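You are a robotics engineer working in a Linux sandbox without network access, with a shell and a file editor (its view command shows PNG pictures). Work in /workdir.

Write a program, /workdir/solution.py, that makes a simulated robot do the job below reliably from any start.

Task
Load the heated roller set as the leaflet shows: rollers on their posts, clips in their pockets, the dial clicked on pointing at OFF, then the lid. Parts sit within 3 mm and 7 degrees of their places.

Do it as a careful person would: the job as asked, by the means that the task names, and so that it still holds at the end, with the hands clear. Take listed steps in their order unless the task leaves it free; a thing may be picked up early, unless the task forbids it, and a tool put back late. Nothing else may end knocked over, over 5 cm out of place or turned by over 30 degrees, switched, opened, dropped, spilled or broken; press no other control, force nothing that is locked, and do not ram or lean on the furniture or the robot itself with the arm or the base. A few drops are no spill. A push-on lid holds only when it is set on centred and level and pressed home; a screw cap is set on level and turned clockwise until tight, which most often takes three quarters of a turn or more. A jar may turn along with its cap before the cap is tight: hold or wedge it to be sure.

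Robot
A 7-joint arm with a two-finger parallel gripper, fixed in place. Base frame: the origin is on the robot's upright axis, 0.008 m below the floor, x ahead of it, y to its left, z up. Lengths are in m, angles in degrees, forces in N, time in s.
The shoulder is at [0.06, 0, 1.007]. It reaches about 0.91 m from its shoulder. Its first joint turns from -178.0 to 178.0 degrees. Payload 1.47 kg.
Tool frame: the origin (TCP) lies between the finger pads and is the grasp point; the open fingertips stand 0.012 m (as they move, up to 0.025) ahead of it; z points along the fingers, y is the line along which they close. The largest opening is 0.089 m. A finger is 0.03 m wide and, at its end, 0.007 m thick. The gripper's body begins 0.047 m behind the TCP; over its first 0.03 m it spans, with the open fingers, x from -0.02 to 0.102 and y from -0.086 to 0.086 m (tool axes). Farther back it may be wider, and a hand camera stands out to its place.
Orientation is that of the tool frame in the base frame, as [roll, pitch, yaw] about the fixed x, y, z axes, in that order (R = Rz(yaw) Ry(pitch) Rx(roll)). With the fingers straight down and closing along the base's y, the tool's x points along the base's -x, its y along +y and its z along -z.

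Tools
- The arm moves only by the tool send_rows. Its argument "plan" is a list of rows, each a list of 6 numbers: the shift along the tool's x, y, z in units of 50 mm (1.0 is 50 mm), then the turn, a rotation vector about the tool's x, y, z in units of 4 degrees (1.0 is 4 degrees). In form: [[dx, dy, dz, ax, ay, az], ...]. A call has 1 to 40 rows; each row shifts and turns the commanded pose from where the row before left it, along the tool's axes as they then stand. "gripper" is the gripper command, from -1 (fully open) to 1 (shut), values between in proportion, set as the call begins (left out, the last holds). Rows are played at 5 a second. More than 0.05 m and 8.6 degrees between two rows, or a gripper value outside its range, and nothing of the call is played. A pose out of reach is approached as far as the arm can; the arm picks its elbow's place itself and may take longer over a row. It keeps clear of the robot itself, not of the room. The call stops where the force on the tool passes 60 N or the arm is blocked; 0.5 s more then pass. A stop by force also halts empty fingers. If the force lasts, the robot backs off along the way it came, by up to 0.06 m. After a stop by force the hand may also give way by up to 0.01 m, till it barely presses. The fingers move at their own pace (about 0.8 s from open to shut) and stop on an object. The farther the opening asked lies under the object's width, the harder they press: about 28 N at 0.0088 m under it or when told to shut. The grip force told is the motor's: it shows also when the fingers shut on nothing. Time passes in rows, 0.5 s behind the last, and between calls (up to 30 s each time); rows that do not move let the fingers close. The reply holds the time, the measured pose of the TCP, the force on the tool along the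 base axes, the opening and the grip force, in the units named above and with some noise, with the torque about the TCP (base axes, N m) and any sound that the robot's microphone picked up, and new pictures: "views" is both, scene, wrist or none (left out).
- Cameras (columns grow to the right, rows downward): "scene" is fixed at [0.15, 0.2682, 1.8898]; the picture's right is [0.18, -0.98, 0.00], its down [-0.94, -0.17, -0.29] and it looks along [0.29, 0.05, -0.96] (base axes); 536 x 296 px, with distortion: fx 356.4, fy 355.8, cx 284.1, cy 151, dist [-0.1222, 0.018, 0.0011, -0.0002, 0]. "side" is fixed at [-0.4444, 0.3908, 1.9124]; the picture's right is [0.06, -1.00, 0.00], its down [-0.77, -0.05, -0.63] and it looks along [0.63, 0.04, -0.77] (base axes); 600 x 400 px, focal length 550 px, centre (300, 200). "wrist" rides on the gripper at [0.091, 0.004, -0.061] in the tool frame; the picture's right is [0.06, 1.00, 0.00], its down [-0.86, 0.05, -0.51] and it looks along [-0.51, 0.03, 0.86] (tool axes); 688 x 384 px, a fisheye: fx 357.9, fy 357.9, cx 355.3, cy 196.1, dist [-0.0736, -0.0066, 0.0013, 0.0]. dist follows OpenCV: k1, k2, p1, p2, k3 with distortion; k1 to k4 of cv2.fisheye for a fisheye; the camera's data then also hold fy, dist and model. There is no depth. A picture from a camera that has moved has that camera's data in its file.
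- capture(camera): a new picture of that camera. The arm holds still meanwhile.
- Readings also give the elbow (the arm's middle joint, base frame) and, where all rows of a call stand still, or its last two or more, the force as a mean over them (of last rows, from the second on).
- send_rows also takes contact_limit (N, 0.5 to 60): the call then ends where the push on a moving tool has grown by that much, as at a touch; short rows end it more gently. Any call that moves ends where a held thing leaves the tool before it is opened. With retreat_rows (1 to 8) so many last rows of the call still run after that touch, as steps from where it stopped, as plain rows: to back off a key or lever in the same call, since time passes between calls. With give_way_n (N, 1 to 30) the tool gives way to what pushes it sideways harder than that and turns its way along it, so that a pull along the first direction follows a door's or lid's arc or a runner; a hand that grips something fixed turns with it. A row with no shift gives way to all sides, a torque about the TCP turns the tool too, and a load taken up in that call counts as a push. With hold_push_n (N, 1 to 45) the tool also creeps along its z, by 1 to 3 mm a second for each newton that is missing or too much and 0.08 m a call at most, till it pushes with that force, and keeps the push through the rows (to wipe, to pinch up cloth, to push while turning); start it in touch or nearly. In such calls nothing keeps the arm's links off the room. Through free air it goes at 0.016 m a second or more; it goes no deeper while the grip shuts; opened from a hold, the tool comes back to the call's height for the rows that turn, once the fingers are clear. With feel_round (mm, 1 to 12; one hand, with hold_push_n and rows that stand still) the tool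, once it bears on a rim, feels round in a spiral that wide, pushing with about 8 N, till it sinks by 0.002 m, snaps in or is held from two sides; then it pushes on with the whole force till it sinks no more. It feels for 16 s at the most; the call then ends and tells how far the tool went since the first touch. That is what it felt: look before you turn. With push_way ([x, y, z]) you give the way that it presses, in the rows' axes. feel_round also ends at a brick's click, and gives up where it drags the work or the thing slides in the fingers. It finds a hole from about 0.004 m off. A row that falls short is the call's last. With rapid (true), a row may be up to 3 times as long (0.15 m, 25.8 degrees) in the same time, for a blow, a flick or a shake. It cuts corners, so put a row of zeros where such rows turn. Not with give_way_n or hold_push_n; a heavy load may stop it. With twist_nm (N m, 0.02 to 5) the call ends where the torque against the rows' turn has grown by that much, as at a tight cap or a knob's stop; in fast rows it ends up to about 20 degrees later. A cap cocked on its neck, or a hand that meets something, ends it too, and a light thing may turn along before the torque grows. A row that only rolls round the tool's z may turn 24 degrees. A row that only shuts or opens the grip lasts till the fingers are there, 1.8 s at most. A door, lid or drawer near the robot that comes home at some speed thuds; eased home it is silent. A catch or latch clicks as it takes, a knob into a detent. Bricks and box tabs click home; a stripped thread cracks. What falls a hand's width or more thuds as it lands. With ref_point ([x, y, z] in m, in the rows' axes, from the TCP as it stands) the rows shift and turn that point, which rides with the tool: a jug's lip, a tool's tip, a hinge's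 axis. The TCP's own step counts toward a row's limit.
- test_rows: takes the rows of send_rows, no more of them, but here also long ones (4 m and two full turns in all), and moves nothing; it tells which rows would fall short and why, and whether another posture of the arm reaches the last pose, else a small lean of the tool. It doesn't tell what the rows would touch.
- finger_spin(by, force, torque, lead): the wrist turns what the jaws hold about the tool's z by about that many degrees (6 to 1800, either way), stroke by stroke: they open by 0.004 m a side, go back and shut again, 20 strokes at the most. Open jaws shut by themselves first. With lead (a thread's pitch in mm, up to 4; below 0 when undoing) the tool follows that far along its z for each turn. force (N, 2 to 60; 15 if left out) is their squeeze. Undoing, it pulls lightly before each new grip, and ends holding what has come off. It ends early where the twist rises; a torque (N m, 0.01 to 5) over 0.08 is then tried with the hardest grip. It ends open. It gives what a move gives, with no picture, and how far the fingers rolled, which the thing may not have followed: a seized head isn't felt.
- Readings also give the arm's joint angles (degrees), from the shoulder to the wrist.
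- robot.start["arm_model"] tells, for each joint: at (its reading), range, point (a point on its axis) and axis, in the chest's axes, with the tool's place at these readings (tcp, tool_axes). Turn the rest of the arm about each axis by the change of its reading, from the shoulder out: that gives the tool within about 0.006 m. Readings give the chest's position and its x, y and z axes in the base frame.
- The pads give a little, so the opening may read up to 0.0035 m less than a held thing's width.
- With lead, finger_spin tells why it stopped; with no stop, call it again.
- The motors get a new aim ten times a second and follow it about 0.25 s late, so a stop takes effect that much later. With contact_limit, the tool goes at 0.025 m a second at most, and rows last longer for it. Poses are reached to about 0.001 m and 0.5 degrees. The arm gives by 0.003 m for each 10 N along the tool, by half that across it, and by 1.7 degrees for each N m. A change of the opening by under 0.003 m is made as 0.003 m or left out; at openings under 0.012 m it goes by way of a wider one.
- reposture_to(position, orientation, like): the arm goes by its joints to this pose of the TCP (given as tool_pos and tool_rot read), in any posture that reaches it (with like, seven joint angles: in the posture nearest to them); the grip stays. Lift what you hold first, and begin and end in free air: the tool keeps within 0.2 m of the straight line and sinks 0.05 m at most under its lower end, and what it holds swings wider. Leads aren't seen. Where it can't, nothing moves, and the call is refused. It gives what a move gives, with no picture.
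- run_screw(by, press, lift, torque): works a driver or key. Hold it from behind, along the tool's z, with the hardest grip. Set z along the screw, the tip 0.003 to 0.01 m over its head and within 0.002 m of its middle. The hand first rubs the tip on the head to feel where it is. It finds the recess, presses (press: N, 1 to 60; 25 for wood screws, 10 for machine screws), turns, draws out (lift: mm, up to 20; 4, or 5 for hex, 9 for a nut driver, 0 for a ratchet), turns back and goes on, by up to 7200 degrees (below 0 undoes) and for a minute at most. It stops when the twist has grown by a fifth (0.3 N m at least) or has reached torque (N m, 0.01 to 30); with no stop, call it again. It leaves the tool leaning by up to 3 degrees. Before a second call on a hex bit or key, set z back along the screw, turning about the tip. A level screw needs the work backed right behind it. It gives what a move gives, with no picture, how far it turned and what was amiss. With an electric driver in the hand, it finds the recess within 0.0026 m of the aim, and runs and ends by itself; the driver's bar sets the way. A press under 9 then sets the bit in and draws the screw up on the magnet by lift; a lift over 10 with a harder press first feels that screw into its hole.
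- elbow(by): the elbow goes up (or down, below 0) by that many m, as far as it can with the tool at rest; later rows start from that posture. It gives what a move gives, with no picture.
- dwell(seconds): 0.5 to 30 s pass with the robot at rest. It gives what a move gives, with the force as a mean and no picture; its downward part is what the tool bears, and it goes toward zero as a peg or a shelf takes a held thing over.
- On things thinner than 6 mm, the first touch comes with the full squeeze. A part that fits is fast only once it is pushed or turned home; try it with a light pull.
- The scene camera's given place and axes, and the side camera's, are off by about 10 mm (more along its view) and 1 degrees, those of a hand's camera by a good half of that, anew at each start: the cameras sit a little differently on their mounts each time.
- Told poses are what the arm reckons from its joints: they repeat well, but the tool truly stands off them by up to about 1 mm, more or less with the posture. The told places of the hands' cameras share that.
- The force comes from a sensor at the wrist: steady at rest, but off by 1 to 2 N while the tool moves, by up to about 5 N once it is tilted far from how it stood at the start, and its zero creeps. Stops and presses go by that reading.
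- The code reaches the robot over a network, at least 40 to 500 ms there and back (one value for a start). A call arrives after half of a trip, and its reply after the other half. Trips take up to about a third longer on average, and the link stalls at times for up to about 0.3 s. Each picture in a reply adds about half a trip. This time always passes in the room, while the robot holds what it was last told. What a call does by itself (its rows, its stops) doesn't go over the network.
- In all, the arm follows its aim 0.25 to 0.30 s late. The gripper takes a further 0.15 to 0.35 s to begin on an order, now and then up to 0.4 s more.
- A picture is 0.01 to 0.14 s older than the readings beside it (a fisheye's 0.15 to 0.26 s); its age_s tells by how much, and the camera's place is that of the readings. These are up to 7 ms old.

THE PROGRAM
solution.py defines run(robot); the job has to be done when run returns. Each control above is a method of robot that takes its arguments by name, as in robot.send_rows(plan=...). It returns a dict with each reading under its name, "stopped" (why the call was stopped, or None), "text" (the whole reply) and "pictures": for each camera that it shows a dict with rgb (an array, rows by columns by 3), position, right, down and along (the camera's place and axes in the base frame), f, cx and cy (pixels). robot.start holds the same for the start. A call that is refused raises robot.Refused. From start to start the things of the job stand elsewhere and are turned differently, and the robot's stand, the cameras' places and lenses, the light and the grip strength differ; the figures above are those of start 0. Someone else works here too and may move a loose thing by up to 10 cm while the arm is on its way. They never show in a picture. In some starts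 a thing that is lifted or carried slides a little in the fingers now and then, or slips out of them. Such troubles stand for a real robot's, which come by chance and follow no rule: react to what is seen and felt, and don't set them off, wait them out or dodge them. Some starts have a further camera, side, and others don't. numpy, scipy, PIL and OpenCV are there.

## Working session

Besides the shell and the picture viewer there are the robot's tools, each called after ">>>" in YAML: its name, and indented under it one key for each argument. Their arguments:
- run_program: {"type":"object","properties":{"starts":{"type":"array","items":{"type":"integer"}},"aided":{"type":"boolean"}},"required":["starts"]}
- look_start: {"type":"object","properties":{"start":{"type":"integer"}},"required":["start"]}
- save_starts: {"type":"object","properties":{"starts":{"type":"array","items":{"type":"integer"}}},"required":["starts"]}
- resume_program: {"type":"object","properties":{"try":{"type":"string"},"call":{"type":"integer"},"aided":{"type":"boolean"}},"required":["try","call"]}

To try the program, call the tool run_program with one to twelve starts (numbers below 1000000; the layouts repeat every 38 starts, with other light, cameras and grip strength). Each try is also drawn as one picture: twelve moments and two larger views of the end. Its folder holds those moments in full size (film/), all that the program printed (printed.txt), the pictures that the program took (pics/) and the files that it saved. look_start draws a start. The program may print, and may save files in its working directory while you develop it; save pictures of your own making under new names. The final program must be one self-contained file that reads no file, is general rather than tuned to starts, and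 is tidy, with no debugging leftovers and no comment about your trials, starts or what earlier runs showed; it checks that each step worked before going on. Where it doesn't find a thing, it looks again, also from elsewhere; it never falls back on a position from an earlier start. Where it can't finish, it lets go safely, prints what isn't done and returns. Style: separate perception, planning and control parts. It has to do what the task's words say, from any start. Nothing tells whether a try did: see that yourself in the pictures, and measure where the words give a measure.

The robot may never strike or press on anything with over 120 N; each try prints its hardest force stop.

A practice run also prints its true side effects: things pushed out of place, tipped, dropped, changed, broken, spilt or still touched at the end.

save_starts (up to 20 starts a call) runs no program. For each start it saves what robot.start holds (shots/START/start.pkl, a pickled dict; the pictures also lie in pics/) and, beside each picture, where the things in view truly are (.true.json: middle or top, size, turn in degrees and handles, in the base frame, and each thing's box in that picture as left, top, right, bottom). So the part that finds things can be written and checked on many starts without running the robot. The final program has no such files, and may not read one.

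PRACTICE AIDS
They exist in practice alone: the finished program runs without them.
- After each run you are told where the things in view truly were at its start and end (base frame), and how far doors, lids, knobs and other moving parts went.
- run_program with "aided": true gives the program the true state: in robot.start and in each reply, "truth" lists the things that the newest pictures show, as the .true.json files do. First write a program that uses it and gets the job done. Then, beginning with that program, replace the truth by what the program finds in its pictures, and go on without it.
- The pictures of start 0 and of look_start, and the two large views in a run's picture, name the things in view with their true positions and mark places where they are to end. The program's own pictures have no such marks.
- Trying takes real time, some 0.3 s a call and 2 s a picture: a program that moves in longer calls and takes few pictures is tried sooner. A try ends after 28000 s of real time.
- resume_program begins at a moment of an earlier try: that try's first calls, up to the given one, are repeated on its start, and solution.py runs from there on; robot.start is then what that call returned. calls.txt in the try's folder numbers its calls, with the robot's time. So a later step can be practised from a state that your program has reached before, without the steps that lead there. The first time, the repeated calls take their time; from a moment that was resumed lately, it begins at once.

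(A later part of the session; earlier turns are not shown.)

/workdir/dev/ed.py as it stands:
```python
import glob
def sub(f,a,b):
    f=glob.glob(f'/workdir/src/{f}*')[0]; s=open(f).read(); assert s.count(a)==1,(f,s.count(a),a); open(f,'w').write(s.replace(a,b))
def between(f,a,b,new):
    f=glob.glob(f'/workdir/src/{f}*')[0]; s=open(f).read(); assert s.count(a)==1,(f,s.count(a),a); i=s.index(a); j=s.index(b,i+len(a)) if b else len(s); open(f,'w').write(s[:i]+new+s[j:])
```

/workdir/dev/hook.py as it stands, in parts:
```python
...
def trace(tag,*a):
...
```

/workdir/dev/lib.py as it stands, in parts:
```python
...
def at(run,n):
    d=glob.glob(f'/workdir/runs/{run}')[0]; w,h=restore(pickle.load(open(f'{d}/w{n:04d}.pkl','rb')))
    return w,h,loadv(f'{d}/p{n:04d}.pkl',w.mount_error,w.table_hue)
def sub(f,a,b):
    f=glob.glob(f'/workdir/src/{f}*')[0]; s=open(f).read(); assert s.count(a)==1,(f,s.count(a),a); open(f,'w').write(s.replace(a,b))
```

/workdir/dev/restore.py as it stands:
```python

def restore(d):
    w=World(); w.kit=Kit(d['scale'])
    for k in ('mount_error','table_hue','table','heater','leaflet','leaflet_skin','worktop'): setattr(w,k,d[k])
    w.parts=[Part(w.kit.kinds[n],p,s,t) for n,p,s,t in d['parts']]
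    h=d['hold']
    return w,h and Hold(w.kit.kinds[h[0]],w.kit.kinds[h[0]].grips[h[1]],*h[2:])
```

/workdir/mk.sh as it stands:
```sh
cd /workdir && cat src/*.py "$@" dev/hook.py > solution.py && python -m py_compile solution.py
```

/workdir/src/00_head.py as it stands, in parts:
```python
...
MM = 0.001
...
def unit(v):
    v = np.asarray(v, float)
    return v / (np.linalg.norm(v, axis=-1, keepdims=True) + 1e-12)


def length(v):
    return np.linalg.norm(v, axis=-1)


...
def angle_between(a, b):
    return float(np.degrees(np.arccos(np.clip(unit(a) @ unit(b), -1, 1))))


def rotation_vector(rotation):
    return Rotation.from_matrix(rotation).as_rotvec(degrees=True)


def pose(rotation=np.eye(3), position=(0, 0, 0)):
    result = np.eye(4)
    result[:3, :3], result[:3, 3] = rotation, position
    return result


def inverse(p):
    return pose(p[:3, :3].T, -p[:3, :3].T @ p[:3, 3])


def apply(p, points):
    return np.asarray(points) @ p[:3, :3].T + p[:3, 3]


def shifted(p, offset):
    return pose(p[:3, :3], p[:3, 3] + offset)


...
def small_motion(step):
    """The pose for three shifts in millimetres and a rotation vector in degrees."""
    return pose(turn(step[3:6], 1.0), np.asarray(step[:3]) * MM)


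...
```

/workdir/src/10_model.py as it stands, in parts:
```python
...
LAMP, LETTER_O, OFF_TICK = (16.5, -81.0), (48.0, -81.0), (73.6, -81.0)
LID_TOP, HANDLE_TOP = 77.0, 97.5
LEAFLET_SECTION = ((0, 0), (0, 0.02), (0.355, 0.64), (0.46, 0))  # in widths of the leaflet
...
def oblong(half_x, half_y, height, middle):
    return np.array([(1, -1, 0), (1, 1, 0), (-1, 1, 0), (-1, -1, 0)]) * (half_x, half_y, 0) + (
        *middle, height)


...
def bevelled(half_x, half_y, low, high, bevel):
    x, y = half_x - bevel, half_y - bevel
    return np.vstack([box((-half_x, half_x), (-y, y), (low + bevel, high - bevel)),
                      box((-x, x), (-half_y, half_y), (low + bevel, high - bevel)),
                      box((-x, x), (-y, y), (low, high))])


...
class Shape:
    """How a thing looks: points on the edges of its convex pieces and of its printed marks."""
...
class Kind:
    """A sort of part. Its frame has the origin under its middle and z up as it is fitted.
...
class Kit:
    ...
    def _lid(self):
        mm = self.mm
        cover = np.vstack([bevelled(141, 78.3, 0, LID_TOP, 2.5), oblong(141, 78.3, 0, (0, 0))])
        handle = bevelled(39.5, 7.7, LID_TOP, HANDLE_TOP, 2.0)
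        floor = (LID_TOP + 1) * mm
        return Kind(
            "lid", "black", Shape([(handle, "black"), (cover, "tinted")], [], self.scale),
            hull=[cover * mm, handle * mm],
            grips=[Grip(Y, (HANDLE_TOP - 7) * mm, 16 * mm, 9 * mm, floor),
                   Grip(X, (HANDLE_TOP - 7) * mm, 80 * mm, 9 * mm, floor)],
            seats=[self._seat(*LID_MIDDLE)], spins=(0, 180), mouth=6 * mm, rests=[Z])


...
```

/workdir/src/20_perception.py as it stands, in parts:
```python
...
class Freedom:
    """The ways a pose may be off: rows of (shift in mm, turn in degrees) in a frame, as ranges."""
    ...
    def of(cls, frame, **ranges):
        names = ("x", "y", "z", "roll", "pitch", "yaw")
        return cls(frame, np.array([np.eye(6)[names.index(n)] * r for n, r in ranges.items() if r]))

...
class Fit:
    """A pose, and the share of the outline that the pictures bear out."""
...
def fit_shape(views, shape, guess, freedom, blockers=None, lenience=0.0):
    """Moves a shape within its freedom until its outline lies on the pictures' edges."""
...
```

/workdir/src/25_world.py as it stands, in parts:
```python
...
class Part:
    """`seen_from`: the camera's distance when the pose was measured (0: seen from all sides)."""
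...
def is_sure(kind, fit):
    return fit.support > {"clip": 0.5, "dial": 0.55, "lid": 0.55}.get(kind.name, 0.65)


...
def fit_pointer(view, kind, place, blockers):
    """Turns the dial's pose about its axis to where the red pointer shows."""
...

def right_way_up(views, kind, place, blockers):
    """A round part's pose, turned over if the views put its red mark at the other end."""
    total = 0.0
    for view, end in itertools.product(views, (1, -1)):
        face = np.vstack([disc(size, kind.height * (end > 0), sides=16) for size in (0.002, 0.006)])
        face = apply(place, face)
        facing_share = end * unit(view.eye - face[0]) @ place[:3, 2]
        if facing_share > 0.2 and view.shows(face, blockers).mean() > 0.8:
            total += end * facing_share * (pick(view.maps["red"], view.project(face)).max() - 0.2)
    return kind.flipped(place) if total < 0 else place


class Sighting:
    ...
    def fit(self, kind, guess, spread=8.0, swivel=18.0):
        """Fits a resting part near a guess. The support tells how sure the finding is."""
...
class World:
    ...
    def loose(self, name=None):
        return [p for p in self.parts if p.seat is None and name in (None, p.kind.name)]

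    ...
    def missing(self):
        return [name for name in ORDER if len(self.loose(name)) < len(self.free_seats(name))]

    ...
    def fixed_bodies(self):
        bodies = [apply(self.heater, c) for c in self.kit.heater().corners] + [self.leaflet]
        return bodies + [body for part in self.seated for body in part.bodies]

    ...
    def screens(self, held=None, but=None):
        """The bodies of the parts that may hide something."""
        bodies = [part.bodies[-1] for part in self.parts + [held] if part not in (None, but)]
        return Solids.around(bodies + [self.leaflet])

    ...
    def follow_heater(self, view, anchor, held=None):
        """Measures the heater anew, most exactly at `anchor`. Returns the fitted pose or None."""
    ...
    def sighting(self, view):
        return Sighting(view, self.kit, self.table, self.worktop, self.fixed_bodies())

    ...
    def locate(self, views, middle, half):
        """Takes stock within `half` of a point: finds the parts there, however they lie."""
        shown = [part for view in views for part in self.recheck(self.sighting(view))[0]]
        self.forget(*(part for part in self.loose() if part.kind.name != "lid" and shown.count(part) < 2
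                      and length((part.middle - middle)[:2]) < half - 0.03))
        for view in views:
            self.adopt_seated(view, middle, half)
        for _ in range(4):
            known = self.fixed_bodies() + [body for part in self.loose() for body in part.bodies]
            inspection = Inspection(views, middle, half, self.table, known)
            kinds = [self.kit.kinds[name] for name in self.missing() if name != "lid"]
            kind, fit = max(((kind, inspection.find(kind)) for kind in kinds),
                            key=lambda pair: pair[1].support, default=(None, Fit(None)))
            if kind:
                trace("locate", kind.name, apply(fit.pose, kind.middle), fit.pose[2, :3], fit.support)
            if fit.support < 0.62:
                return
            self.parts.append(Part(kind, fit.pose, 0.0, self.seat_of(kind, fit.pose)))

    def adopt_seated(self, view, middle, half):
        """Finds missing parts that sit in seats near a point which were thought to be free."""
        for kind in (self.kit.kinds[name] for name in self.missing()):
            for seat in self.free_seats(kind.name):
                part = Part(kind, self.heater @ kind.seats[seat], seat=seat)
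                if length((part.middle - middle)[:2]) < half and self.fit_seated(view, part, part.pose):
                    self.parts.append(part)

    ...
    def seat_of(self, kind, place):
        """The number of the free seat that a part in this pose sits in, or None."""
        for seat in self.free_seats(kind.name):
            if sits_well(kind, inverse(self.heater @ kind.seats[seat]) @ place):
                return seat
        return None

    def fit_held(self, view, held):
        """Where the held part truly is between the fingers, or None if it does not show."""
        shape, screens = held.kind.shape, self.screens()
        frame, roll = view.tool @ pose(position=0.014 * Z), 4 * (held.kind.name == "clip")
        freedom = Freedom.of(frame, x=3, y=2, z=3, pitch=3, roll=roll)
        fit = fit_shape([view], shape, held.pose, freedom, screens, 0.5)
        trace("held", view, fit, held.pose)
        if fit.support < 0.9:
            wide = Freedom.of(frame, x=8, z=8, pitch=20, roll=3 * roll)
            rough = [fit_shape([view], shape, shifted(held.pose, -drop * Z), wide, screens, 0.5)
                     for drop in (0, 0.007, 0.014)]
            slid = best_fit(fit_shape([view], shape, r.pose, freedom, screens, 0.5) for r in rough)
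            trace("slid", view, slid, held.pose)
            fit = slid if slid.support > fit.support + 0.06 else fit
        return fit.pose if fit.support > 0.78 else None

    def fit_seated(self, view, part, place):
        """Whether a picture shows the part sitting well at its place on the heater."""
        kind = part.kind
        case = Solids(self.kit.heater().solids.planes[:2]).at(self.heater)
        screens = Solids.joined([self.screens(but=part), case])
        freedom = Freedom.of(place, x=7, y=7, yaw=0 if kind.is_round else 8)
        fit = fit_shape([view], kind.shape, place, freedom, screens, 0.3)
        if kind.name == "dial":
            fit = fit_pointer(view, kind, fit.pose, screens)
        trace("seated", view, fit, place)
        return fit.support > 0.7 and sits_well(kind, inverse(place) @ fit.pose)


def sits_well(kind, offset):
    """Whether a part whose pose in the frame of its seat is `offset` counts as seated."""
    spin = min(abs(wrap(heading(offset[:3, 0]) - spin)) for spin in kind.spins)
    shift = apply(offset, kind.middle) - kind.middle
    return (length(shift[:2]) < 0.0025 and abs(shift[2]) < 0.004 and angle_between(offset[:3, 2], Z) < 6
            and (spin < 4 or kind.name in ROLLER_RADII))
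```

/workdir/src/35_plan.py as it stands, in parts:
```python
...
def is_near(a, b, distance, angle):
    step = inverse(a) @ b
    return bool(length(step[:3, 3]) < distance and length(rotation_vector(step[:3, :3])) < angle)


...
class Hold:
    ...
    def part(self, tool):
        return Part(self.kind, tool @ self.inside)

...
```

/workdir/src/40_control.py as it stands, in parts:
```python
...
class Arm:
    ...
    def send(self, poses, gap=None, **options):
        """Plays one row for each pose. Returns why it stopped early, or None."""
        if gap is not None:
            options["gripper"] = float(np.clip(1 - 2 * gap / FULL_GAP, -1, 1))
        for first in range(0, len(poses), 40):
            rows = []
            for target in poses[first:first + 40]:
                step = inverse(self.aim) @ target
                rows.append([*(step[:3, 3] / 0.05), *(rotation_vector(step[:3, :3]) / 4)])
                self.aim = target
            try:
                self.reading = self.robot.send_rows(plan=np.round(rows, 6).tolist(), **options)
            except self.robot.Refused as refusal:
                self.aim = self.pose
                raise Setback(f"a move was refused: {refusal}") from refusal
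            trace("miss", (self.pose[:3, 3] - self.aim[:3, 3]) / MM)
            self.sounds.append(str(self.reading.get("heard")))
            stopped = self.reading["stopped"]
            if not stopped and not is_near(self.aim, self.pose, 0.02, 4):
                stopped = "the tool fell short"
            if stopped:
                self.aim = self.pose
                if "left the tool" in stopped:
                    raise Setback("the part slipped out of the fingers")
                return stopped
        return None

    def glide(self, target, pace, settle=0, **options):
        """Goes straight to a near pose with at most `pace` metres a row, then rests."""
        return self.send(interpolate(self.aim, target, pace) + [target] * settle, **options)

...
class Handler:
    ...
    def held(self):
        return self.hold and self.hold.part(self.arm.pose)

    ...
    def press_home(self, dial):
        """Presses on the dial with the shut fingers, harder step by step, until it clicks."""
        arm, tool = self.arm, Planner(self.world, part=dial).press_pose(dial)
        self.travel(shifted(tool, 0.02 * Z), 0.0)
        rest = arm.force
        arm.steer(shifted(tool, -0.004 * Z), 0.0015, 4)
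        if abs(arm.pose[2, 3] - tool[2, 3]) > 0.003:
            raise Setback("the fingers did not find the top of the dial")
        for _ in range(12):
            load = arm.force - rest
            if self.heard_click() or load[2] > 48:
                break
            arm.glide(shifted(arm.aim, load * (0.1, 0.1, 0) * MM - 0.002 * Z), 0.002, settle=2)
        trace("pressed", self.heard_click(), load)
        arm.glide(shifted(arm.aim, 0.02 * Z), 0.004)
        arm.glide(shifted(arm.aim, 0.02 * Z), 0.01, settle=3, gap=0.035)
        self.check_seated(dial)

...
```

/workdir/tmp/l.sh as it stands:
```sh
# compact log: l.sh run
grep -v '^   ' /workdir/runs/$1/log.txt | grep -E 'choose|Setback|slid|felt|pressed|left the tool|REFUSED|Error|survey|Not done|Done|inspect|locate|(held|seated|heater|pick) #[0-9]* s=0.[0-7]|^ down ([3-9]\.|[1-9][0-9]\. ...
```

View /workdir/tmp/a.png

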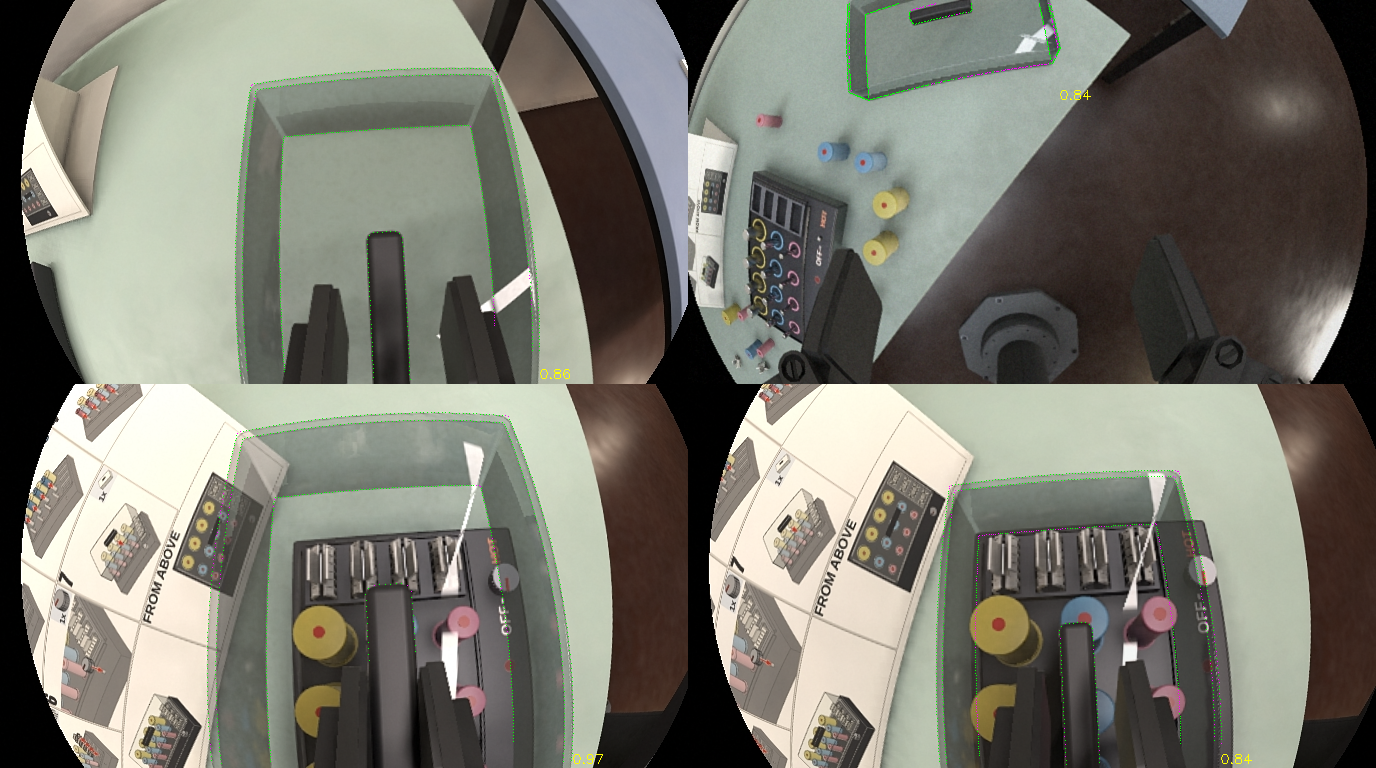

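```bash
cd /workdir && python - <<'E'
exec(open('dev/ed.py').read())
sub('10','LID_TOP, HANDLE_TOP = 77.0, 97.5','LID_TOP, HANDLE_TOP = 77.4, 98.6')
between('10','        cover = np.vstack([bevelled(141','            hull=[cover','''        cover = np.vstack([bevelled(140.7, 77.9, 0, LID_TOP, 1.5), oblong(140.7, 77.9, 0, (0, 0))])
        handle = bevelled(39.4, 7.6, LID_TOP, HANDLE_TOP, 2.0)
        low, high = (oblong(138.6, 75.4, height, (0, 0)) for height in (3.6, 71.9))
        inner_edges, floor = [], (LID_TOP + 1) * mm
        for i in range(4):
            inward = np.cross(Z, unit(low[i] - low[i - 1]))
            inner_edges += [(low[i], low[i - 1], inward), (high[i - 1], high[i], inward)]
        return Kind(
            "lid", "black",
            Shape([(handle, "black"), (cover, "tinted")], [], self.scale, lines=inner_edges),
''')
sub('40','is_near(self.aim, self.pose, 0.02, 4)','is_near(self.aim, self.pose, 0.02 + MM * length(self.force), 4)')
sub('40','''        for _ in range(12):
            load''','''        for _ in range(16):
            load''')
sub('40','load[2] > 48','load[2] > 52')
sub('40','load * (0.1, 0.1, 0) * MM - 0.002 * Z), 0.002, settle=2)','load * (0.15, 0.15, 0) * MM - 0.0025 * Z), 0.003, settle=2)')
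sub('40','''        arm.glide(shifted(arm.aim, 0.02 * Z), 0.004)
        arm.glide(shifted(arm.aim, 0.02 * Z), 0.01, settle=3, gap=0.035)''','''        arm.glide(touching, 0.004)
        arm.glide(shifted(touching, 0.012 * Z), 0.004)
        arm.glide(shifted(touching, 0.03 * Z), 0.01, settle=4, gap=0.035)''')
sub('40','''top of the dial")
''','''top of the dial")
        touching = arm.aim
''')
E
cat > tmp/t.py <<'E'
exec(open('/workdir/dev/lib.py').read())
w,h,v=at('017_start38',190); lid=w.parts[-1]
F=w.follow_heater(v,apply(inverse(w.heater),lid.middle))
for place in (lid.pose,F@inverse(w.heater)@lid.pose):
  for d in ([0]*6,[2,0,2.5,0,1,0],[-2,0,2.5,0,-1,0],[0,2,2.5,1.8,0,0],[4,0,0,0,0,0]):
    g=place@small_motion(np.array(d,float))
    f=fit_shape([v],lid.kind.shape,g,Freedom.of(g,x=6,y=6,z=4,roll=2,pitch=1.5,yaw=2),None,.3); o=inverse(place)@f.pose
    print(round(f.support,2),o[:3,3]/MM,rotation_vector(o[:3,:3]))
for n in (121,139,161,179):
    w,h,v=at('017_start38',n); p=h.part(v.tool); s=w.fit_held(v,p); o=inverse(p.pose)@s; print(n,o[:3,3]/MM,rotation_vector(o[:3,:3]),(inverse(v.tool)@s)[:3,3]/MM, s[2,:2]*57.3)
w,h,v=at('017_start38',116); lid=w.loose('lid')[0]; g=lid.pose.copy(); f=w.sighting(v).fit(lid.kind,g); print(f.support,(inverse(g)@f.pose)[:3,3]/MM)
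E
python tmp/t.py
```

```text
0.85 [-1.544 -1.079 -1.062] [-0.11   0.085 -0.062]
0.84 [-1.533 -1.097 -1.062] [-0.125  0.109 -0.059]
0.85 [-1.511 -1.059 -0.96 ] [-0.102 -0.004 -0.055]
0.84 [-1.532 -1.06  -1.029] [-0.095  0.064 -0.053]
0.78 [ 3.268 -1.076 -1.24 ] [-0.109  0.215 -0.049]
0.85 [-1.466 -1.041 -1.484] [-0.067 -0.    -0.062]
0.78 [ 3.348 -1.038 -1.674] [-0.071  0.181 -0.047]
0.85 [-1.432 -1.021 -1.382] [-0.058 -0.089 -0.056]
0.84 [-1.455 -1.026 -1.455] [-0.053 -0.019 -0.055]
0.85 [-1.451 -1.041 -1.474] [-0.066 -0.002 -0.062]
121 [-4.374  0.238 -0.332] [ 0.    -0.532  0.   ] [-72.745   0.238  79.998] [ 0.43  -0.449]
139 [-4.035 -0.203 -0.567] [-0.    -0.502  0.   ] [-73.418   0.11   78.987] [ 0.503 -0.   ]
161 [-4.713  0.043 -1.062] [-0.    -0.472 -0.   ] [-74.036   0.274  78.833] [0.854 0.126]
179 [-4.187  0.025 -0.275] [-0.    -0.652 -0.   ] [-74.395   0.407  77.763] [ 0.476 -0.185]
0.9716379506140845 [-0.209 -0.748  0.   ]
```

```bash
cd /workdir && python - <<'E'
exec(open('dev/ed.py').read())
sub('25','''def right_way_up(''','''def fit_tilt(views, kind, place, blockers):
    """Refines the lid's pose, first sideways and then in height and tilt."""
    fit = Fit(place)
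    for ranges in (dict(x=6, y=6), dict(x=1.5, y=1.5, z=4, roll=2, pitch=1.2, yaw=0.8)):
        fit = fit_shape(views, kind.shape, fit.pose, Freedom.of(fit.pose, **ranges), blockers, 0.3)
    return fit


def right_way_up(''')
sub('25','''            fit = fit_pointer(view, kind, fit.pose, screens)
        trace("seated", view, fit, place)
        return fit.support > 0.7 and''','''            fit = fit_pointer(view, kind, fit.pose, screens)
        elif kind.name == "lid":
            fit = fit_tilt([view], kind, fit.pose, screens)
        trace("seated", view, fit, place)
        return fit.support > 0.7 and''')
sub('25','''    return (length(shift[:2]) < 0.0025 and abs(shift[2]) < 0.004 and angle_between(offset[:3, 2], Z) < 6
''','''    tilt = angle_between(offset[:3, 2], Z)
    return (length(shift[:2]) < 0.0028 and abs(shift[2]) < 0.004 and tilt < (0.6 if kind.name == "lid" else 6)
''')
sub('25','''        return fit.pose if fit.support > 0.78 else None
''','''        if fit.support < 0.78:
            return None
        if held.kind.name == "dial" and held.upright:
            pointed = fit_pointer(view, held.kind, fit.pose, screens)
            trace("pointed", view, pointed, fit.pose)
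            fit = pointed if is_sure(held.kind, pointed) else fit
        return fit.pose
''')
sub('25','''        for _ in range(4):
            known = self.fixed_bodies()''','''        if self.missing() == ["lid"] and not self.loose():
            self.locate_lid(views)
        for _ in range(4):
            known = self.fixed_bodies()''')
sub('25','''    def adopt_seated(''','''    def locate_lid(self, views):
        """Finds the lid where it lies on the heater, whether it is seated or not."""
        kind = self.kit.kinds["lid"]
        guess = shifted(self.heater @ kind.seats[0], 0.006 * Z)
        freedom = Freedom.of(guess @ pose(position=kind.middle), x=18, y=18, z=8, roll=7, pitch=4, yaw=7)
        fit = fit_tilt(views, kind, fit_shape(views, kind.shape, guess, freedom).pose, self.screens())
        trace("locate", kind.name, apply(fit.pose, kind.middle), fit.pose[2, :3], fit.support)
        if is_sure(kind, fit):
            self.parts.append(Part(kind, fit.pose, 0.0, self.seat_of(kind, fit.pose)))

    def adopt_seated(''')
E
sh mk.sh
```

```text
(no output)
```

>>> run_program:
  starts: [77,78,80,89,111,100]

```text
start 77: the program ran to its end; ended at 753 s after 416 calls; force stops 0; side effects: none; picture: runs/018_start77/film.png
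truly, at the start (base frame, m): roller heater middle [0.655, 0.197, 0.791], turned -36.0 degrees; large heated roller middle [0.605, 0.47, 0.778], turned -147.0 degrees; large heated roller middle [0.404, 0.337, 0.778], turned -22.0 degrees; large heated roller middle [0.635, 0.002, 0.778], turned 173.0 degrees; large heated roller middle [0.686, -0.038, 0.778], turned -61.0 degrees; medium heated roller middle [0.558, 0.068, 0.778], turned 117.0 degrees; medium heated roller middle [0.746, -0.028, 0.778], turned -55.0 degrees; medium heated roller middle [0.781, 0.023, 0.778], turned -90.0 degrees; medium heated roller middle [0.517, 0.448, 0.778], turned -3.0 degrees; small heated roller middle [0.519, 0.391, 0.778], turned -89.0 degrees; small heated roller middle [0.601, 0.39, 0.778], turned -89.0 degrees; small heated roller middle [0.883, 0.138, 0.778], turned 13.0 degrees; small heated roller middle [0.466, 0.18, 0.778], turned -126.0 degrees; white roller clip middle [0.354, 0.395, 0.766], turned 165.0 degrees; white roller clip middle [0.304, 0.44, 0.766], turned -51.0 degrees; white roller clip middle [0.463, 0.483, 0.766], turned 97.0 degrees
truly, at the end (base frame, m): roller heater middle [0.654, 0.197, 0.791], turned -36.0 degrees; large heated roller middle [0.728, 0.22, 0.82], turned -169.0 degrees; large heated roller middle [0.647, 0.279, 0.82], turned -59.0 degrees; large heated roller middle [0.687, 0.249, 0.82], turned -177.0 degrees; large heated roller middle [0.608, 0.308, 0.82], turned -22.0 degrees; medium heated roller middle [0.66, 0.211, 0.82], turned 128.0 degrees; medium heated roller middle [0.62, 0.241, 0.82], turned -31.0 degrees; medium heated roller middle [0.58, 0.27, 0.82], turned -66.0 degrees; medium heated roller middle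 [0.7, 0.182, 0.82], turned -32.0 degrees; small heated roller middle [0.595, 0.207, 0.82], turned -111.0 degrees; small heated roller middle [0.676, 0.149, 0.82], turned -122.0 degrees; small heated roller middle [0.636, 0.178, 0.82], turned 81.0 degrees; small heated roller middle [0.555, 0.236, 0.82], turned -143.0 degrees; white roller clip middle [0.755, 0.168, 0.808], turned 144.0 degrees; white roller clip middle [0.736, 0.141, 0.808], turned 144.0 degrees; white roller clip middle [0.718, 0.115, 0.808], turned -36.0 degrees
survey [0.6554 0.1961 0.7481] -36.4 0.9377 18 []
Setback: no lid part was found that the hand can take
Done: the set is loaded and closed.
 cpu 23

start 78: the program ran to its end; ended at 773 s after 345 calls; force stops 0; side effects: none; picture: runs/018_start78/film.png
truly, at the start (base frame, m): roller heater middle [0.454, -0.113, 0.784], turned -167.0 degrees; large heated roller middle [0.518, 0.048, 0.769], turned 127.0 degrees; large heated roller middle [0.336, 0.096, 0.769], turned -166.0 degrees; large heated roller middle [0.48, -0.287, 0.769], turned 146.0 degrees; large heated roller middle [0.357, -0.401, 0.769], turned -87.0 degrees; medium heated roller middle [0.303, -0.35, 0.769], turned 90.0 degrees; medium heated roller middle [0.385, -0.349, 0.769], turned -115.0 degrees; medium heated roller middle [0.316, 0.023, 0.769], turned -137.0 degrees; medium heated roller middle [0.471, -0.389, 0.769], turned -116.0 degrees; small heated roller middle [0.422, 0.042, 0.769], turned -140.0 degrees; small heated roller middle [0.555, 0.093, 0.769], turned -126.0 degrees; small heated roller middle [0.427, -0.277, 0.769], turned 173.0 degrees; small heated roller middle [0.418, 0.129, 0.769], turned 156.0 degrees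; white roller clip middle [0.433, 0.22, 0.756], turned -98.0 degrees; white roller clip middle [0.378, 0.227, 0.756], turned -99.0 degrees; white roller clip middle [0.487, 0.105, 0.756], turned -88.0 degrees
truly, at the end (base frame, m): roller heater middle [0.453, -0.113, 0.784], turned -167.0 degrees; large heated roller middle [0.421, -0.19, 0.815], turned 21.0 degrees; large heated roller middle [0.525, -0.166, 0.815], turned 161.0 degrees; large heated roller middle [0.473, -0.178, 0.815], turned 159.0 degrees; large heated roller middle [0.577, -0.154, 0.815], turned -43.0 degrees; medium heated roller middle [0.514, -0.117, 0.815], turned 119.0 degrees; medium heated roller middle [0.461, -0.128, 0.815], turned -87.0 degrees; medium heated roller middle [0.566, -0.104, 0.815], turned -175.0 degrees; medium heated roller middle [0.409, -0.14, 0.815], turned -94.0 degrees; small heated roller middle [0.556, -0.061, 0.815], turned -156.0 degrees; small heated roller middle [0.398, -0.097, 0.815], turned -158.0 degrees; small heated roller middle [0.504, -0.073, 0.815], turned -159.0 degrees; small heated roller middle [0.451, -0.085, 0.815], turned 123.0 degrees; white roller clip middle [0.356, -0.175, 0.802], turned -167.0 degrees; white roller clip middle [0.364, -0.209, 0.802], turned -168.0 degrees; white roller clip middle [0.349, -0.141, 0.802], turned -167.0 degrees
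survey [ 0.4535 -0.1126  0.7366] -167.1 1.018 18 []
Setback: the large part does not lie as it seemed to
Done: the set is loaded and closed.
 cpu 16

start 80: the program ran to its end; ended at 682 s after 357 calls; force stops 0; side effects: none; picture: runs/018_start80/film.png
truly, at the start (base frame, m): roller heater middle [0.544, 0.297, 0.786], turned -41.0 degrees; large heated roller middle [0.465, 0.161, 0.772], turned -55.0 degrees; large heated roller middle [0.644, 0.143, 0.772], turned 143.0 degrees; large heated roller middle [0.526, 0.108, 0.772], turned -81.0 degrees; large heated roller middle [0.642, 0.05, 0.772], turned 67.0 degrees; medium heated roller middle [0.704, 0.205, 0.772], turned -52.0 degrees; medium heated roller middle [0.434, 0.44, 0.772], turned 42.0 degrees; medium heated roller middle [0.602, 0.011, 0.772], turned -119.0 degrees; medium heated roller middle [0.439, 0.539, 0.772], turned -25.0 degrees; small heated roller middle [0.278, 0.47, 0.772], turned -84.0 degrees; small heated roller middle [0.285, 0.431, 0.772], turned -91.0 degrees; small heated roller middle [0.344, 0.425, 0.772], turned 61.0 degrees; small heated roller middle [0.325, 0.307, 0.772], turned 105.0 degrees; white roller clip middle [0.197, 0.49, 0.759], turned 37.0 degrees; white roller clip middle [0.213, 0.557, 0.759], turned 65.0 degrees; white roller clip middle [0.318, 0.601, 0.759], turned 16.0 degrees
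truly, at the end (base frame, m): roller heater middle [0.515, 0.276, 0.786], turned -39.0 degrees; large heated roller middle [0.512, 0.361, 0.816], turned -111.0 degrees; large heated roller middle [0.553, 0.329, 0.816], turned -151.0 degrees; large heated roller middle [0.593, 0.297, 0.816], turned -121.0 degrees; large heated roller middle [0.473, 0.394, 0.816], turned 103.0 degrees; medium heated roller middle [0.482, 0.323, 0.816], turned -33.0 degrees; medium heated roller middle [0.562, 0.258, 0.816], turned -73.0 degrees; medium heated roller middle [0.442, 0.356, 0.816], turned -77.0 degrees; medium heated roller middle [0.522, 0.291, 0.816], turned -45.0 degrees; small heated roller middle [0.415, 0.322, 0.816], turned -124.0 degrees; small heated roller middle [0.535, 0.225, 0.816], turned -129.0 degrees; small heated roller middle [0.495, 0.257, 0.816], turned 37.0 degrees; small heated roller middle [0.455, 0.29, 0.816], turned 167.0 degrees; white roller clip middle [0.638, 0.266, 0.803], turned -39.0 degrees; white roller clip middle [0.618, 0.239, 0.803], turned -39.0 degrees; white roller clip middle [0.598, 0.214, 0.803], turned -39.0 degrees
survey [0.5434 0.298  0.7414] -40.7 0.9713 18 []
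Done: the set is loaded and closed.
 cpu 19

start 89: the program ran to its end; ended at 794 s after 376 calls; force stops 0; side effects: none; picture: runs/018_start89/film.png
truly, at the start (base frame, m): roller heater middle [0.591, 0.27, 0.787], turned 118.0 degrees; large heated roller middle [0.529, 0.054, 0.774], turned -35.0 degrees; large heated roller middle [0.568, -0.043, 0.774], turned -87.0 degrees; large heated roller middle [0.351, 0.322, 0.774], turned -139.0 degrees; large heated roller middle [0.65, 0.002, 0.774], turned -15.0 degrees; medium heated roller middle [0.373, 0.416, 0.774], turned -160.0 degrees; medium heated roller middle [0.504, 0.012, 0.774], turned -52.0 degrees; medium heated roller middle [0.483, 0.511, 0.774], turned -84.0 degrees; medium heated roller middle [0.759, 0.045, 0.774], turned 10.0 degrees; small heated roller middle [0.652, 0.073, 0.774], turned -175.0 degrees; small heated roller middle [0.293, 0.413, 0.774], turned -145.0 degrees; small heated roller middle [0.386, 0.271, 0.774], turned -55.0 degrees; small heated roller middle [0.501, 0.442, 0.774], turned 76.0 degrees; white roller clip middle [0.201, 0.532, 0.762], turned -46.0 degrees; white roller clip middle [0.268, 0.466, 0.762], turned -54.0 degrees; white roller clip middle [0.323, 0.476, 0.762], turned -26.0 degrees
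truly, at the end (base frame, m): roller heater middle [0.591, 0.27, 0.787], turned 118.0 degrees; large heated roller middle [0.561, 0.194, 0.816], turned -85.0 degrees; large heated roller middle [0.585, 0.15, 0.816], turned -58.0 degrees; large heated roller middle [0.515, 0.281, 0.816], turned -104.0 degrees; large heated roller middle [0.538, 0.237, 0.816], turned 13.0 degrees; medium heated roller middle [0.556, 0.304, 0.816], turned 177.0 degrees; medium heated roller middle [0.603, 0.216, 0.816], turned -30.0 degrees; medium heated roller middle [0.579, 0.259, 0.816], turned -106.0 degrees; medium heated roller middle [0.626, 0.172, 0.816], turned 25.0 degrees; small heated roller middle [0.639, 0.236, 0.816], turned -162.0 degrees; small heated roller middle [0.592, 0.323, 0.816], turned -166.0 degrees; small heated roller middle [0.662, 0.192, 0.816], turned -85.0 degrees; small heated roller middle [0.615, 0.279, 0.816], turned 60.0 degrees; white roller clip middle [0.513, 0.34, 0.804], turned -62.0 degrees; white roller clip middle [0.569, 0.371, 0.804], turned -62.0 degrees; white roller clip middle [0.54, 0.356, 0.804], turned 118.0 degrees
survey [0.5903 0.27   0.7446] 118.1 0.9331 18 []
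Setback: no lid part was found that the hand can take
Done: the set is loaded and closed.
 cpu 18

start 111: the program ran to its end; ended at 712 s after 406 calls; force stops 0; side effects: none; picture: runs/018_start111/film.png
truly, at the start (base frame, m): roller heater middle [0.471, 0.319, 0.78], turned -112.0 degrees; large heated roller middle [0.292, 0.406, 0.767], turned -26.0 degrees; large heated roller middle [0.405, 0.616, 0.767], turned -45.0 degrees; large heated roller middle [0.624, 0.013, 0.767], turned 141.0 degrees; large heated roller middle [0.191, 0.391, 0.767], turned 87.0 degrees; medium heated roller middle [0.566, 0.095, 0.767], turned 56.0 degrees; medium heated roller middle [0.593, 0.202, 0.767], turned 154.0 degrees; medium heated roller middle [0.23, 0.445, 0.767], turned -43.0 degrees; medium heated roller middle [0.625, 0.104, 0.767], turned 89.0 degrees; small heated roller middle [0.66, 0.271, 0.767], turned -6.0 degrees; small heated roller middle [0.754, 0.309, 0.767], turned 32.0 degrees; small heated roller middle [0.309, 0.499, 0.767], turned 155.0 degrees; small heated roller middle [0.265, 0.37, 0.767], turned 64.0 degrees; white roller clip middle [0.073, 0.528, 0.754], turned -96.0 degrees; white roller clip middle [0.091, 0.6, 0.754], turned -50.0 degrees; white roller clip middle [0.243, 0.522, 0.754], turned -135.0 degrees
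truly, at the end (base frame, m): roller heater middle [0.471, 0.319, 0.78], turned -112.0 degrees; large heated roller middle [0.531, 0.299, 0.81], turned -57.0 degrees; large heated roller middle [0.511, 0.252, 0.81], turned -78.0 degrees; large heated roller middle [0.569, 0.393, 0.81], turned 176.0 degrees; large heated roller middle [0.549, 0.346, 0.81], turned 57.0 degrees; medium heated roller middle [0.486, 0.317, 0.81], turned 68.0 degrees; medium heated roller middle [0.467, 0.27, 0.81], turned 148.0 degrees; medium heated roller middle [0.524, 0.411, 0.81], turned -89.0 degrees; medium heated roller middle [0.505, 0.364, 0.81], turned 99.0 degrees; small heated roller middle [0.429, 0.286, 0.81], turned -13.0 degrees; small heated roller middle [0.485, 0.426, 0.81], turned 13.0 degrees; small heated roller middle [0.447, 0.332, 0.81], turned 103.0 degrees; small heated roller middle [0.467, 0.379, 0.81], turned 24.0 degrees; white roller clip middle [0.497, 0.2, 0.797], turned -112.0 degrees; white roller clip middle [0.436, 0.225, 0.797], turned -112.0 degrees; white roller clip middle [0.467, 0.213, 0.797], turned -112.0 degrees
survey [0.4713 0.32   0.7357] -112.2 0.9477 18 []
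Setback: no lid part was found that the hand can take
Done: the set is loaded and closed.
 cpu 19

start 100: the program ran to its end; ended at 1029 s after 509 calls; force stops 0; side effects: none; picture: runs/018_start100/film.png
truly, at the start (base frame, m): roller heater middle [0.539, 0.138, 0.79], turned -145.0 degrees; large heated roller middle [0.444, 0.418, 0.777], turned -60.0 degrees; large heated roller middle [0.444, 0.348, 0.777], turned -39.0 degrees; large heated roller middle [0.5, 0.275, 0.777], turned -162.0 degrees; large heated roller middle [0.536, -0.09, 0.777], turned -61.0 degrees; medium heated roller middle [0.332, 0.228, 0.777], turned 29.0 degrees; medium heated roller middle [0.729, -0.105, 0.777], turned -96.0 degrees; medium heated roller middle [0.631, -0.17, 0.777], turned -93.0 degrees; medium heated roller middle [0.559, 0.404, 0.777], turned -159.0 degrees; small heated roller middle [0.705, 0.033, 0.777], turned 122.0 degrees; small heated roller middle [0.365, 0.318, 0.777], turned 121.0 degrees; small heated roller middle [0.759, -0.037, 0.777], turned -28.0 degrees; small heated roller middle [0.639, -0.028, 0.777], turned -66.0 degrees; white roller clip middle [0.251, 0.388, 0.765], turned 71.0 degrees; white roller clip middle [0.349, 0.37, 0.765], turned -68.0 degrees; white roller clip middle [0.311, 0.47, 0.765], turned -168.0 degrees
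truly, at the end (base frame, m): roller heater middle [0.537, 0.137, 0.79], turned -145.0 degrees; large heated roller middle [0.534, 0.06, 0.819], turned -99.0 degrees; large heated roller middle [0.657, 0.145, 0.819], turned -63.0 degrees; large heated roller middle [0.575, 0.088, 0.819], turned -127.0 degrees; large heated roller middle [0.615, 0.117, 0.819], turned -40.0 degrees; medium heated roller middle [0.63, 0.183, 0.819], turned -27.0 degrees; medium heated roller middle [0.508, 0.099, 0.819], turned -104.0 degrees; medium heated roller middle [0.589, 0.155, 0.819], turned -89.0 degrees; medium heated roller middle [0.549, 0.127, 0.819], turned 150.0 degrees; small heated roller middle [0.525, 0.161, 0.819], turned 97.0 degrees; small heated roller middle [0.607, 0.217, 0.819], turned 16.0 degrees; small heated roller middle [0.484, 0.132, 0.819], turned -50.0 degrees; small heated roller middle [0.566, 0.189, 0.819], turned -92.0 degrees; white roller clip middle [0.477, 0.051, 0.807], turned 35.0 degrees; white roller clip middle [0.458, 0.078, 0.807], turned -145.0 degrees; white roller clip middle [0.44, 0.104, 0.807], turned -145.0 degrees
Setback: the leaflet was not found
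Setback: the leaflet was not found
Setback: the leaflet was not found
survey [0.5391 0.1377 0.7467] -144.6 0.9315 18 []
Setback: no lid part was found that the hand can take
Done: the set is loaded and closed.
 cpu 57
```

```bash
cd /workdir; cp -r src tmp/src_v2; for s in 77 78 80 89 111 100; do echo == $s; sh tmp/l.sh 018_start$s 130 | grep -vE '^ choose (large|medium|small|clip|dial) [0-2]\.'; done
```

```text
== 77
survey [0.6554 0.1961 0.7481] -36.4 0.9377 18 []
 felt [-0.23  0.31 -0.1 ] ol's z of: [180.0, -200.0] the tool went since the first touch: [-0.0013, -0.0007, 0.0] chest position: 
 pick #130 s=0.75 d=[-1.2  -1.42  0.01] e=[0. 0. 0.]
 choose small 5.04 [0.88 0.14 0.78] True
 down 3.23 [-1.4 -0.8  0.8]
 choose clip 4.47 [0.36 0.39 0.77] True
 down 3.99 [-0.5 -0.9  1.1]
 choose clip 5.97 [0.44 0.46 0.77] True
 felt [-0.   -0.34  0.17] s z of: [260.0, -140.0] the tool went since the first touch: [-0.0005, 0.0002, -0.0062] chest position: 
 pressed True [-5.74 -1.34 12.76]
Setback: no lid part was found that the hand can take
 inspect [0.6533 0.1975 0.8181] 0.13
 seated #377 s=0.31 d=[-6.33 -0.65 -1.85] e=[-0.87  0.66 -0.36]
 seated #377 s=0.36 d=[ 1.2  -4.49  2.02] e=[-0.02  0.49  0.13]
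 seated #377 s=0.47 d=[-0.06  6.03  3.87] e=[ 0.77 -2.17 -0.51]
 seated #377 s=0.26 d=[-3.81  2.57  1.83] e=[0.98 0.44 0.16]
 locate lid [0.67 0.22 0.83] [ 0.   -0.03  1.  ] 0.29
 choose lid 6.95 [ 0.89 -0.19  0.79] False
 choose lid 0.5 [0.42 0.55 0.79] True
 held #405 s=0.76 d=[-0.25  2.19  2.41] e=[ 0.   -0.33 -0.  ]
 slid #405 s=0.95 d=[ 0.48 -0.24  5.91] e=[ 0.   -0.27  0.  ]
Done: the set is loaded and closed.
== 78
survey [ 0.4535 -0.1126  0.7366] -167.1 1.018 18 []
 pick #44 s=0.00 d=[0. 0. 0.] e=[0. 0. 0.]
Setback: the large part does not lie as it seemed to
 felt [0.75 0.16 0.4 ] es: [-27.8, 0.8, 10.0, 137.1, 0.2, 41.7, 1.3] elbow: [0.1141, -0.0179, 1.299] joints allow a turn about the
 down 3.52 [-0.2 -0.8 -0.2]
 down 3.52 [-1.2 -0.4  0.8]
 down 4.05 [-2.3 -0.5  0.2]
 pressed True [-7.18  1.04 22.75]
 choose lid 2.42 [ 0.45 -0.6   0.79] True
 heater #344 s=0.74 d=[-0.08  0.01  0.93] e=[ 0.09 -0.16  0.07]
Done: the set is loaded and closed.
== 80
survey [0.5434 0.298  0.7414] -40.7 0.9713 18 []
 felt [-5.87 -6.17 -0.56] .5, 27.4, 4.9, 99.9, -2.7, 52.7, 45.2] elbow: [0.207, 0.1071, 1.2431] joints allow a turn about the tool
 felt [ 0.37 -0.1  -0.21] 14.5, 19.0, 11.6, 113.0, -4.6, 48.8, 4.1] elbow: [0.197, 0.0461, 1.2668] joints allow a turn about the t
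 down 3.01 [-1.1 -0.3  2.9]
 choose dial 4.55 [0.27 0.76 0.75] True
 slid #310 s=0.88 d=[-0.17  0.25  0.89] e=[0.   0.49 0.  ]
 pressed True [-5.03 -1.9  16.65]
 choose lid 5.48 [ 0.88 -0.01  0.79] False
 choose lid 0.62 [0.33 0.62 0.79] True
Done: the set is loaded and closed.
== 89
survey [0.5903 0.27   0.7446] 118.1 0.9331 18 []
 pressed True [-3.31 -2.7  13.55]
Setback: no lid part was found that the hand can take
 inspect [0.5902 0.27   0.8146] 0.13
 seated #355 s=0.27 d=[1.35 3.14 4.17] e=[ 0.49 -0.45  0.95]
 seated #355 s=0.31 d=[-6.27 -7.54  2.95] e=[-0.03  1.04 -0.23]
 seated #355 s=0.31 d=[-8.99  2.55  1.34] e=[-0.18  0.11 -0.16]
 seated #355 s=0.53 d=[-3.85 -9.92  2.  ] e=[-0.16  1.5  -0.03]
 locate lid [0.58 0.25 0.83] [0.03 0.04 1.  ] 0.36
 choose lid 8.81 [ 0.89 -0.04  0.79] True
Done: the set is loaded and closed.
== 111
survey [0.4713 0.32   0.7357] -112.2 0.9477 18 []
 down 3.03 [-0.4  0.1  0.6]
 down 3.2 [-0.3  0.4  0.5]
 pressed True [-5.3  -4.6  35.88]
Setback: no lid part was found that the hand can take
 inspect [0.4707 0.3186 0.8057] 0.13
 seated #369 s=0.42 d=[4.46 0.43 0.38] e=[ 0.4   0.49 -0.09]
 seated #369 s=0.32 d=[-3.29 -2.94 -2.05] e=[-0.14  0.19 -0.46]
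 seated #369 s=0.32 d=[4.3  6.23 0.93] e=[-0.25  0.91 -0.19]
 seated #369 s=0.38 d=[  1.5  -12.04   2.9 ] e=[-0.44  0.07 -0.23]
 locate lid [0.49 0.32 0.83] [0.01 0.16 0.99] 0.34
 choose lid 3.37 [0.84 0.05 0.78] False
 pick #390 s=0.70 d=[0.61 1.28 0.22] e=[-0.01  0.    0.01]
 choose lid 0.61 [0.72 0.15 0.78] True
 slid #398 s=0.91 d=[-1.01  0.27  1.66] e=[ 0.    0.28 -0.  ]
 heater #405 s=0.78 d=[-0.16  0.01  1.24] e=[-0.07  0.03  0.06]
 seated #405 s=0.74 d=[ 0.94 -0.95  0.32] e=[ 0.03  0.34 -0.2 ]
Done: the set is loaded and closed.
== 100
Setback: the leaflet was not found
Setback: the leaflet was not found
Setback: the leaflet was not found
survey [0.5391 0.1377 0.7467] -144.6 0.9315 18 []
 felt [-1.65 -1.6  -0.92]  of: [180.0, -210.0] the tool went since the first touch: [-0.0024, -0.0009, -0.0001] chest position: [-
 down 8.73 [-1.5 -0.8 -0.2]
 down 18.5 [-1.5 -0.8  0.1]
 felt [-0.05 -0.77 -0.3 ] z of: [140.0, -240.0] the tool went since the first touch: [-0.0014, -0.0005, 0.0001] chest position: [-
 down 3.09 [-1.6 -0.5 -0.4]
 choose clip 5.28 [0.56 0.52 0.76] True
 felt [ 0.42 -0.01 -0.66] 0.0, -170.0] the tool went since the first touch: [-0.0001, 0.0, -0.0008] chest position: [-0.0001, 0.0,
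 pressed True [-0.48  0.08  0.59]
Setback: no lid part was found that the hand can take
 heater #476 s=0.79 d=[ 0.72  0.37 -0.08] e=[-0.04  0.04  0.1 ]
 inspect [0.5361 0.1374 0.8167] 0.13
 seated #484 s=0.48 d=[3.74 0.22 5.36] e=[-0.19  0.29 -0.07]
 seated #484 s=0.49 d=[ 2.69  1.71 -0.18] e=[-0.04  0.11 -0.1 ]
 seated #484 s=0.26 d=[5.7  4.67 4.85] e=[-2.19 -0.02  4.79]
 seated #484 s=0.42 d=[-1.23  3.3   0.33] e=[0.24 0.46 0.06]
 locate lid [0.54 0.11 0.83] [-0.01  0.07  1.  ] 0.42
 seated #489 s=0.71 d=[ 0.68 -0.77 -0.  ] e=[-0.    0.02 -4.11]
 choose lid 3.29 [ 0.77 -0.24  0.79] True
Done: the set is loaded and closed.
```

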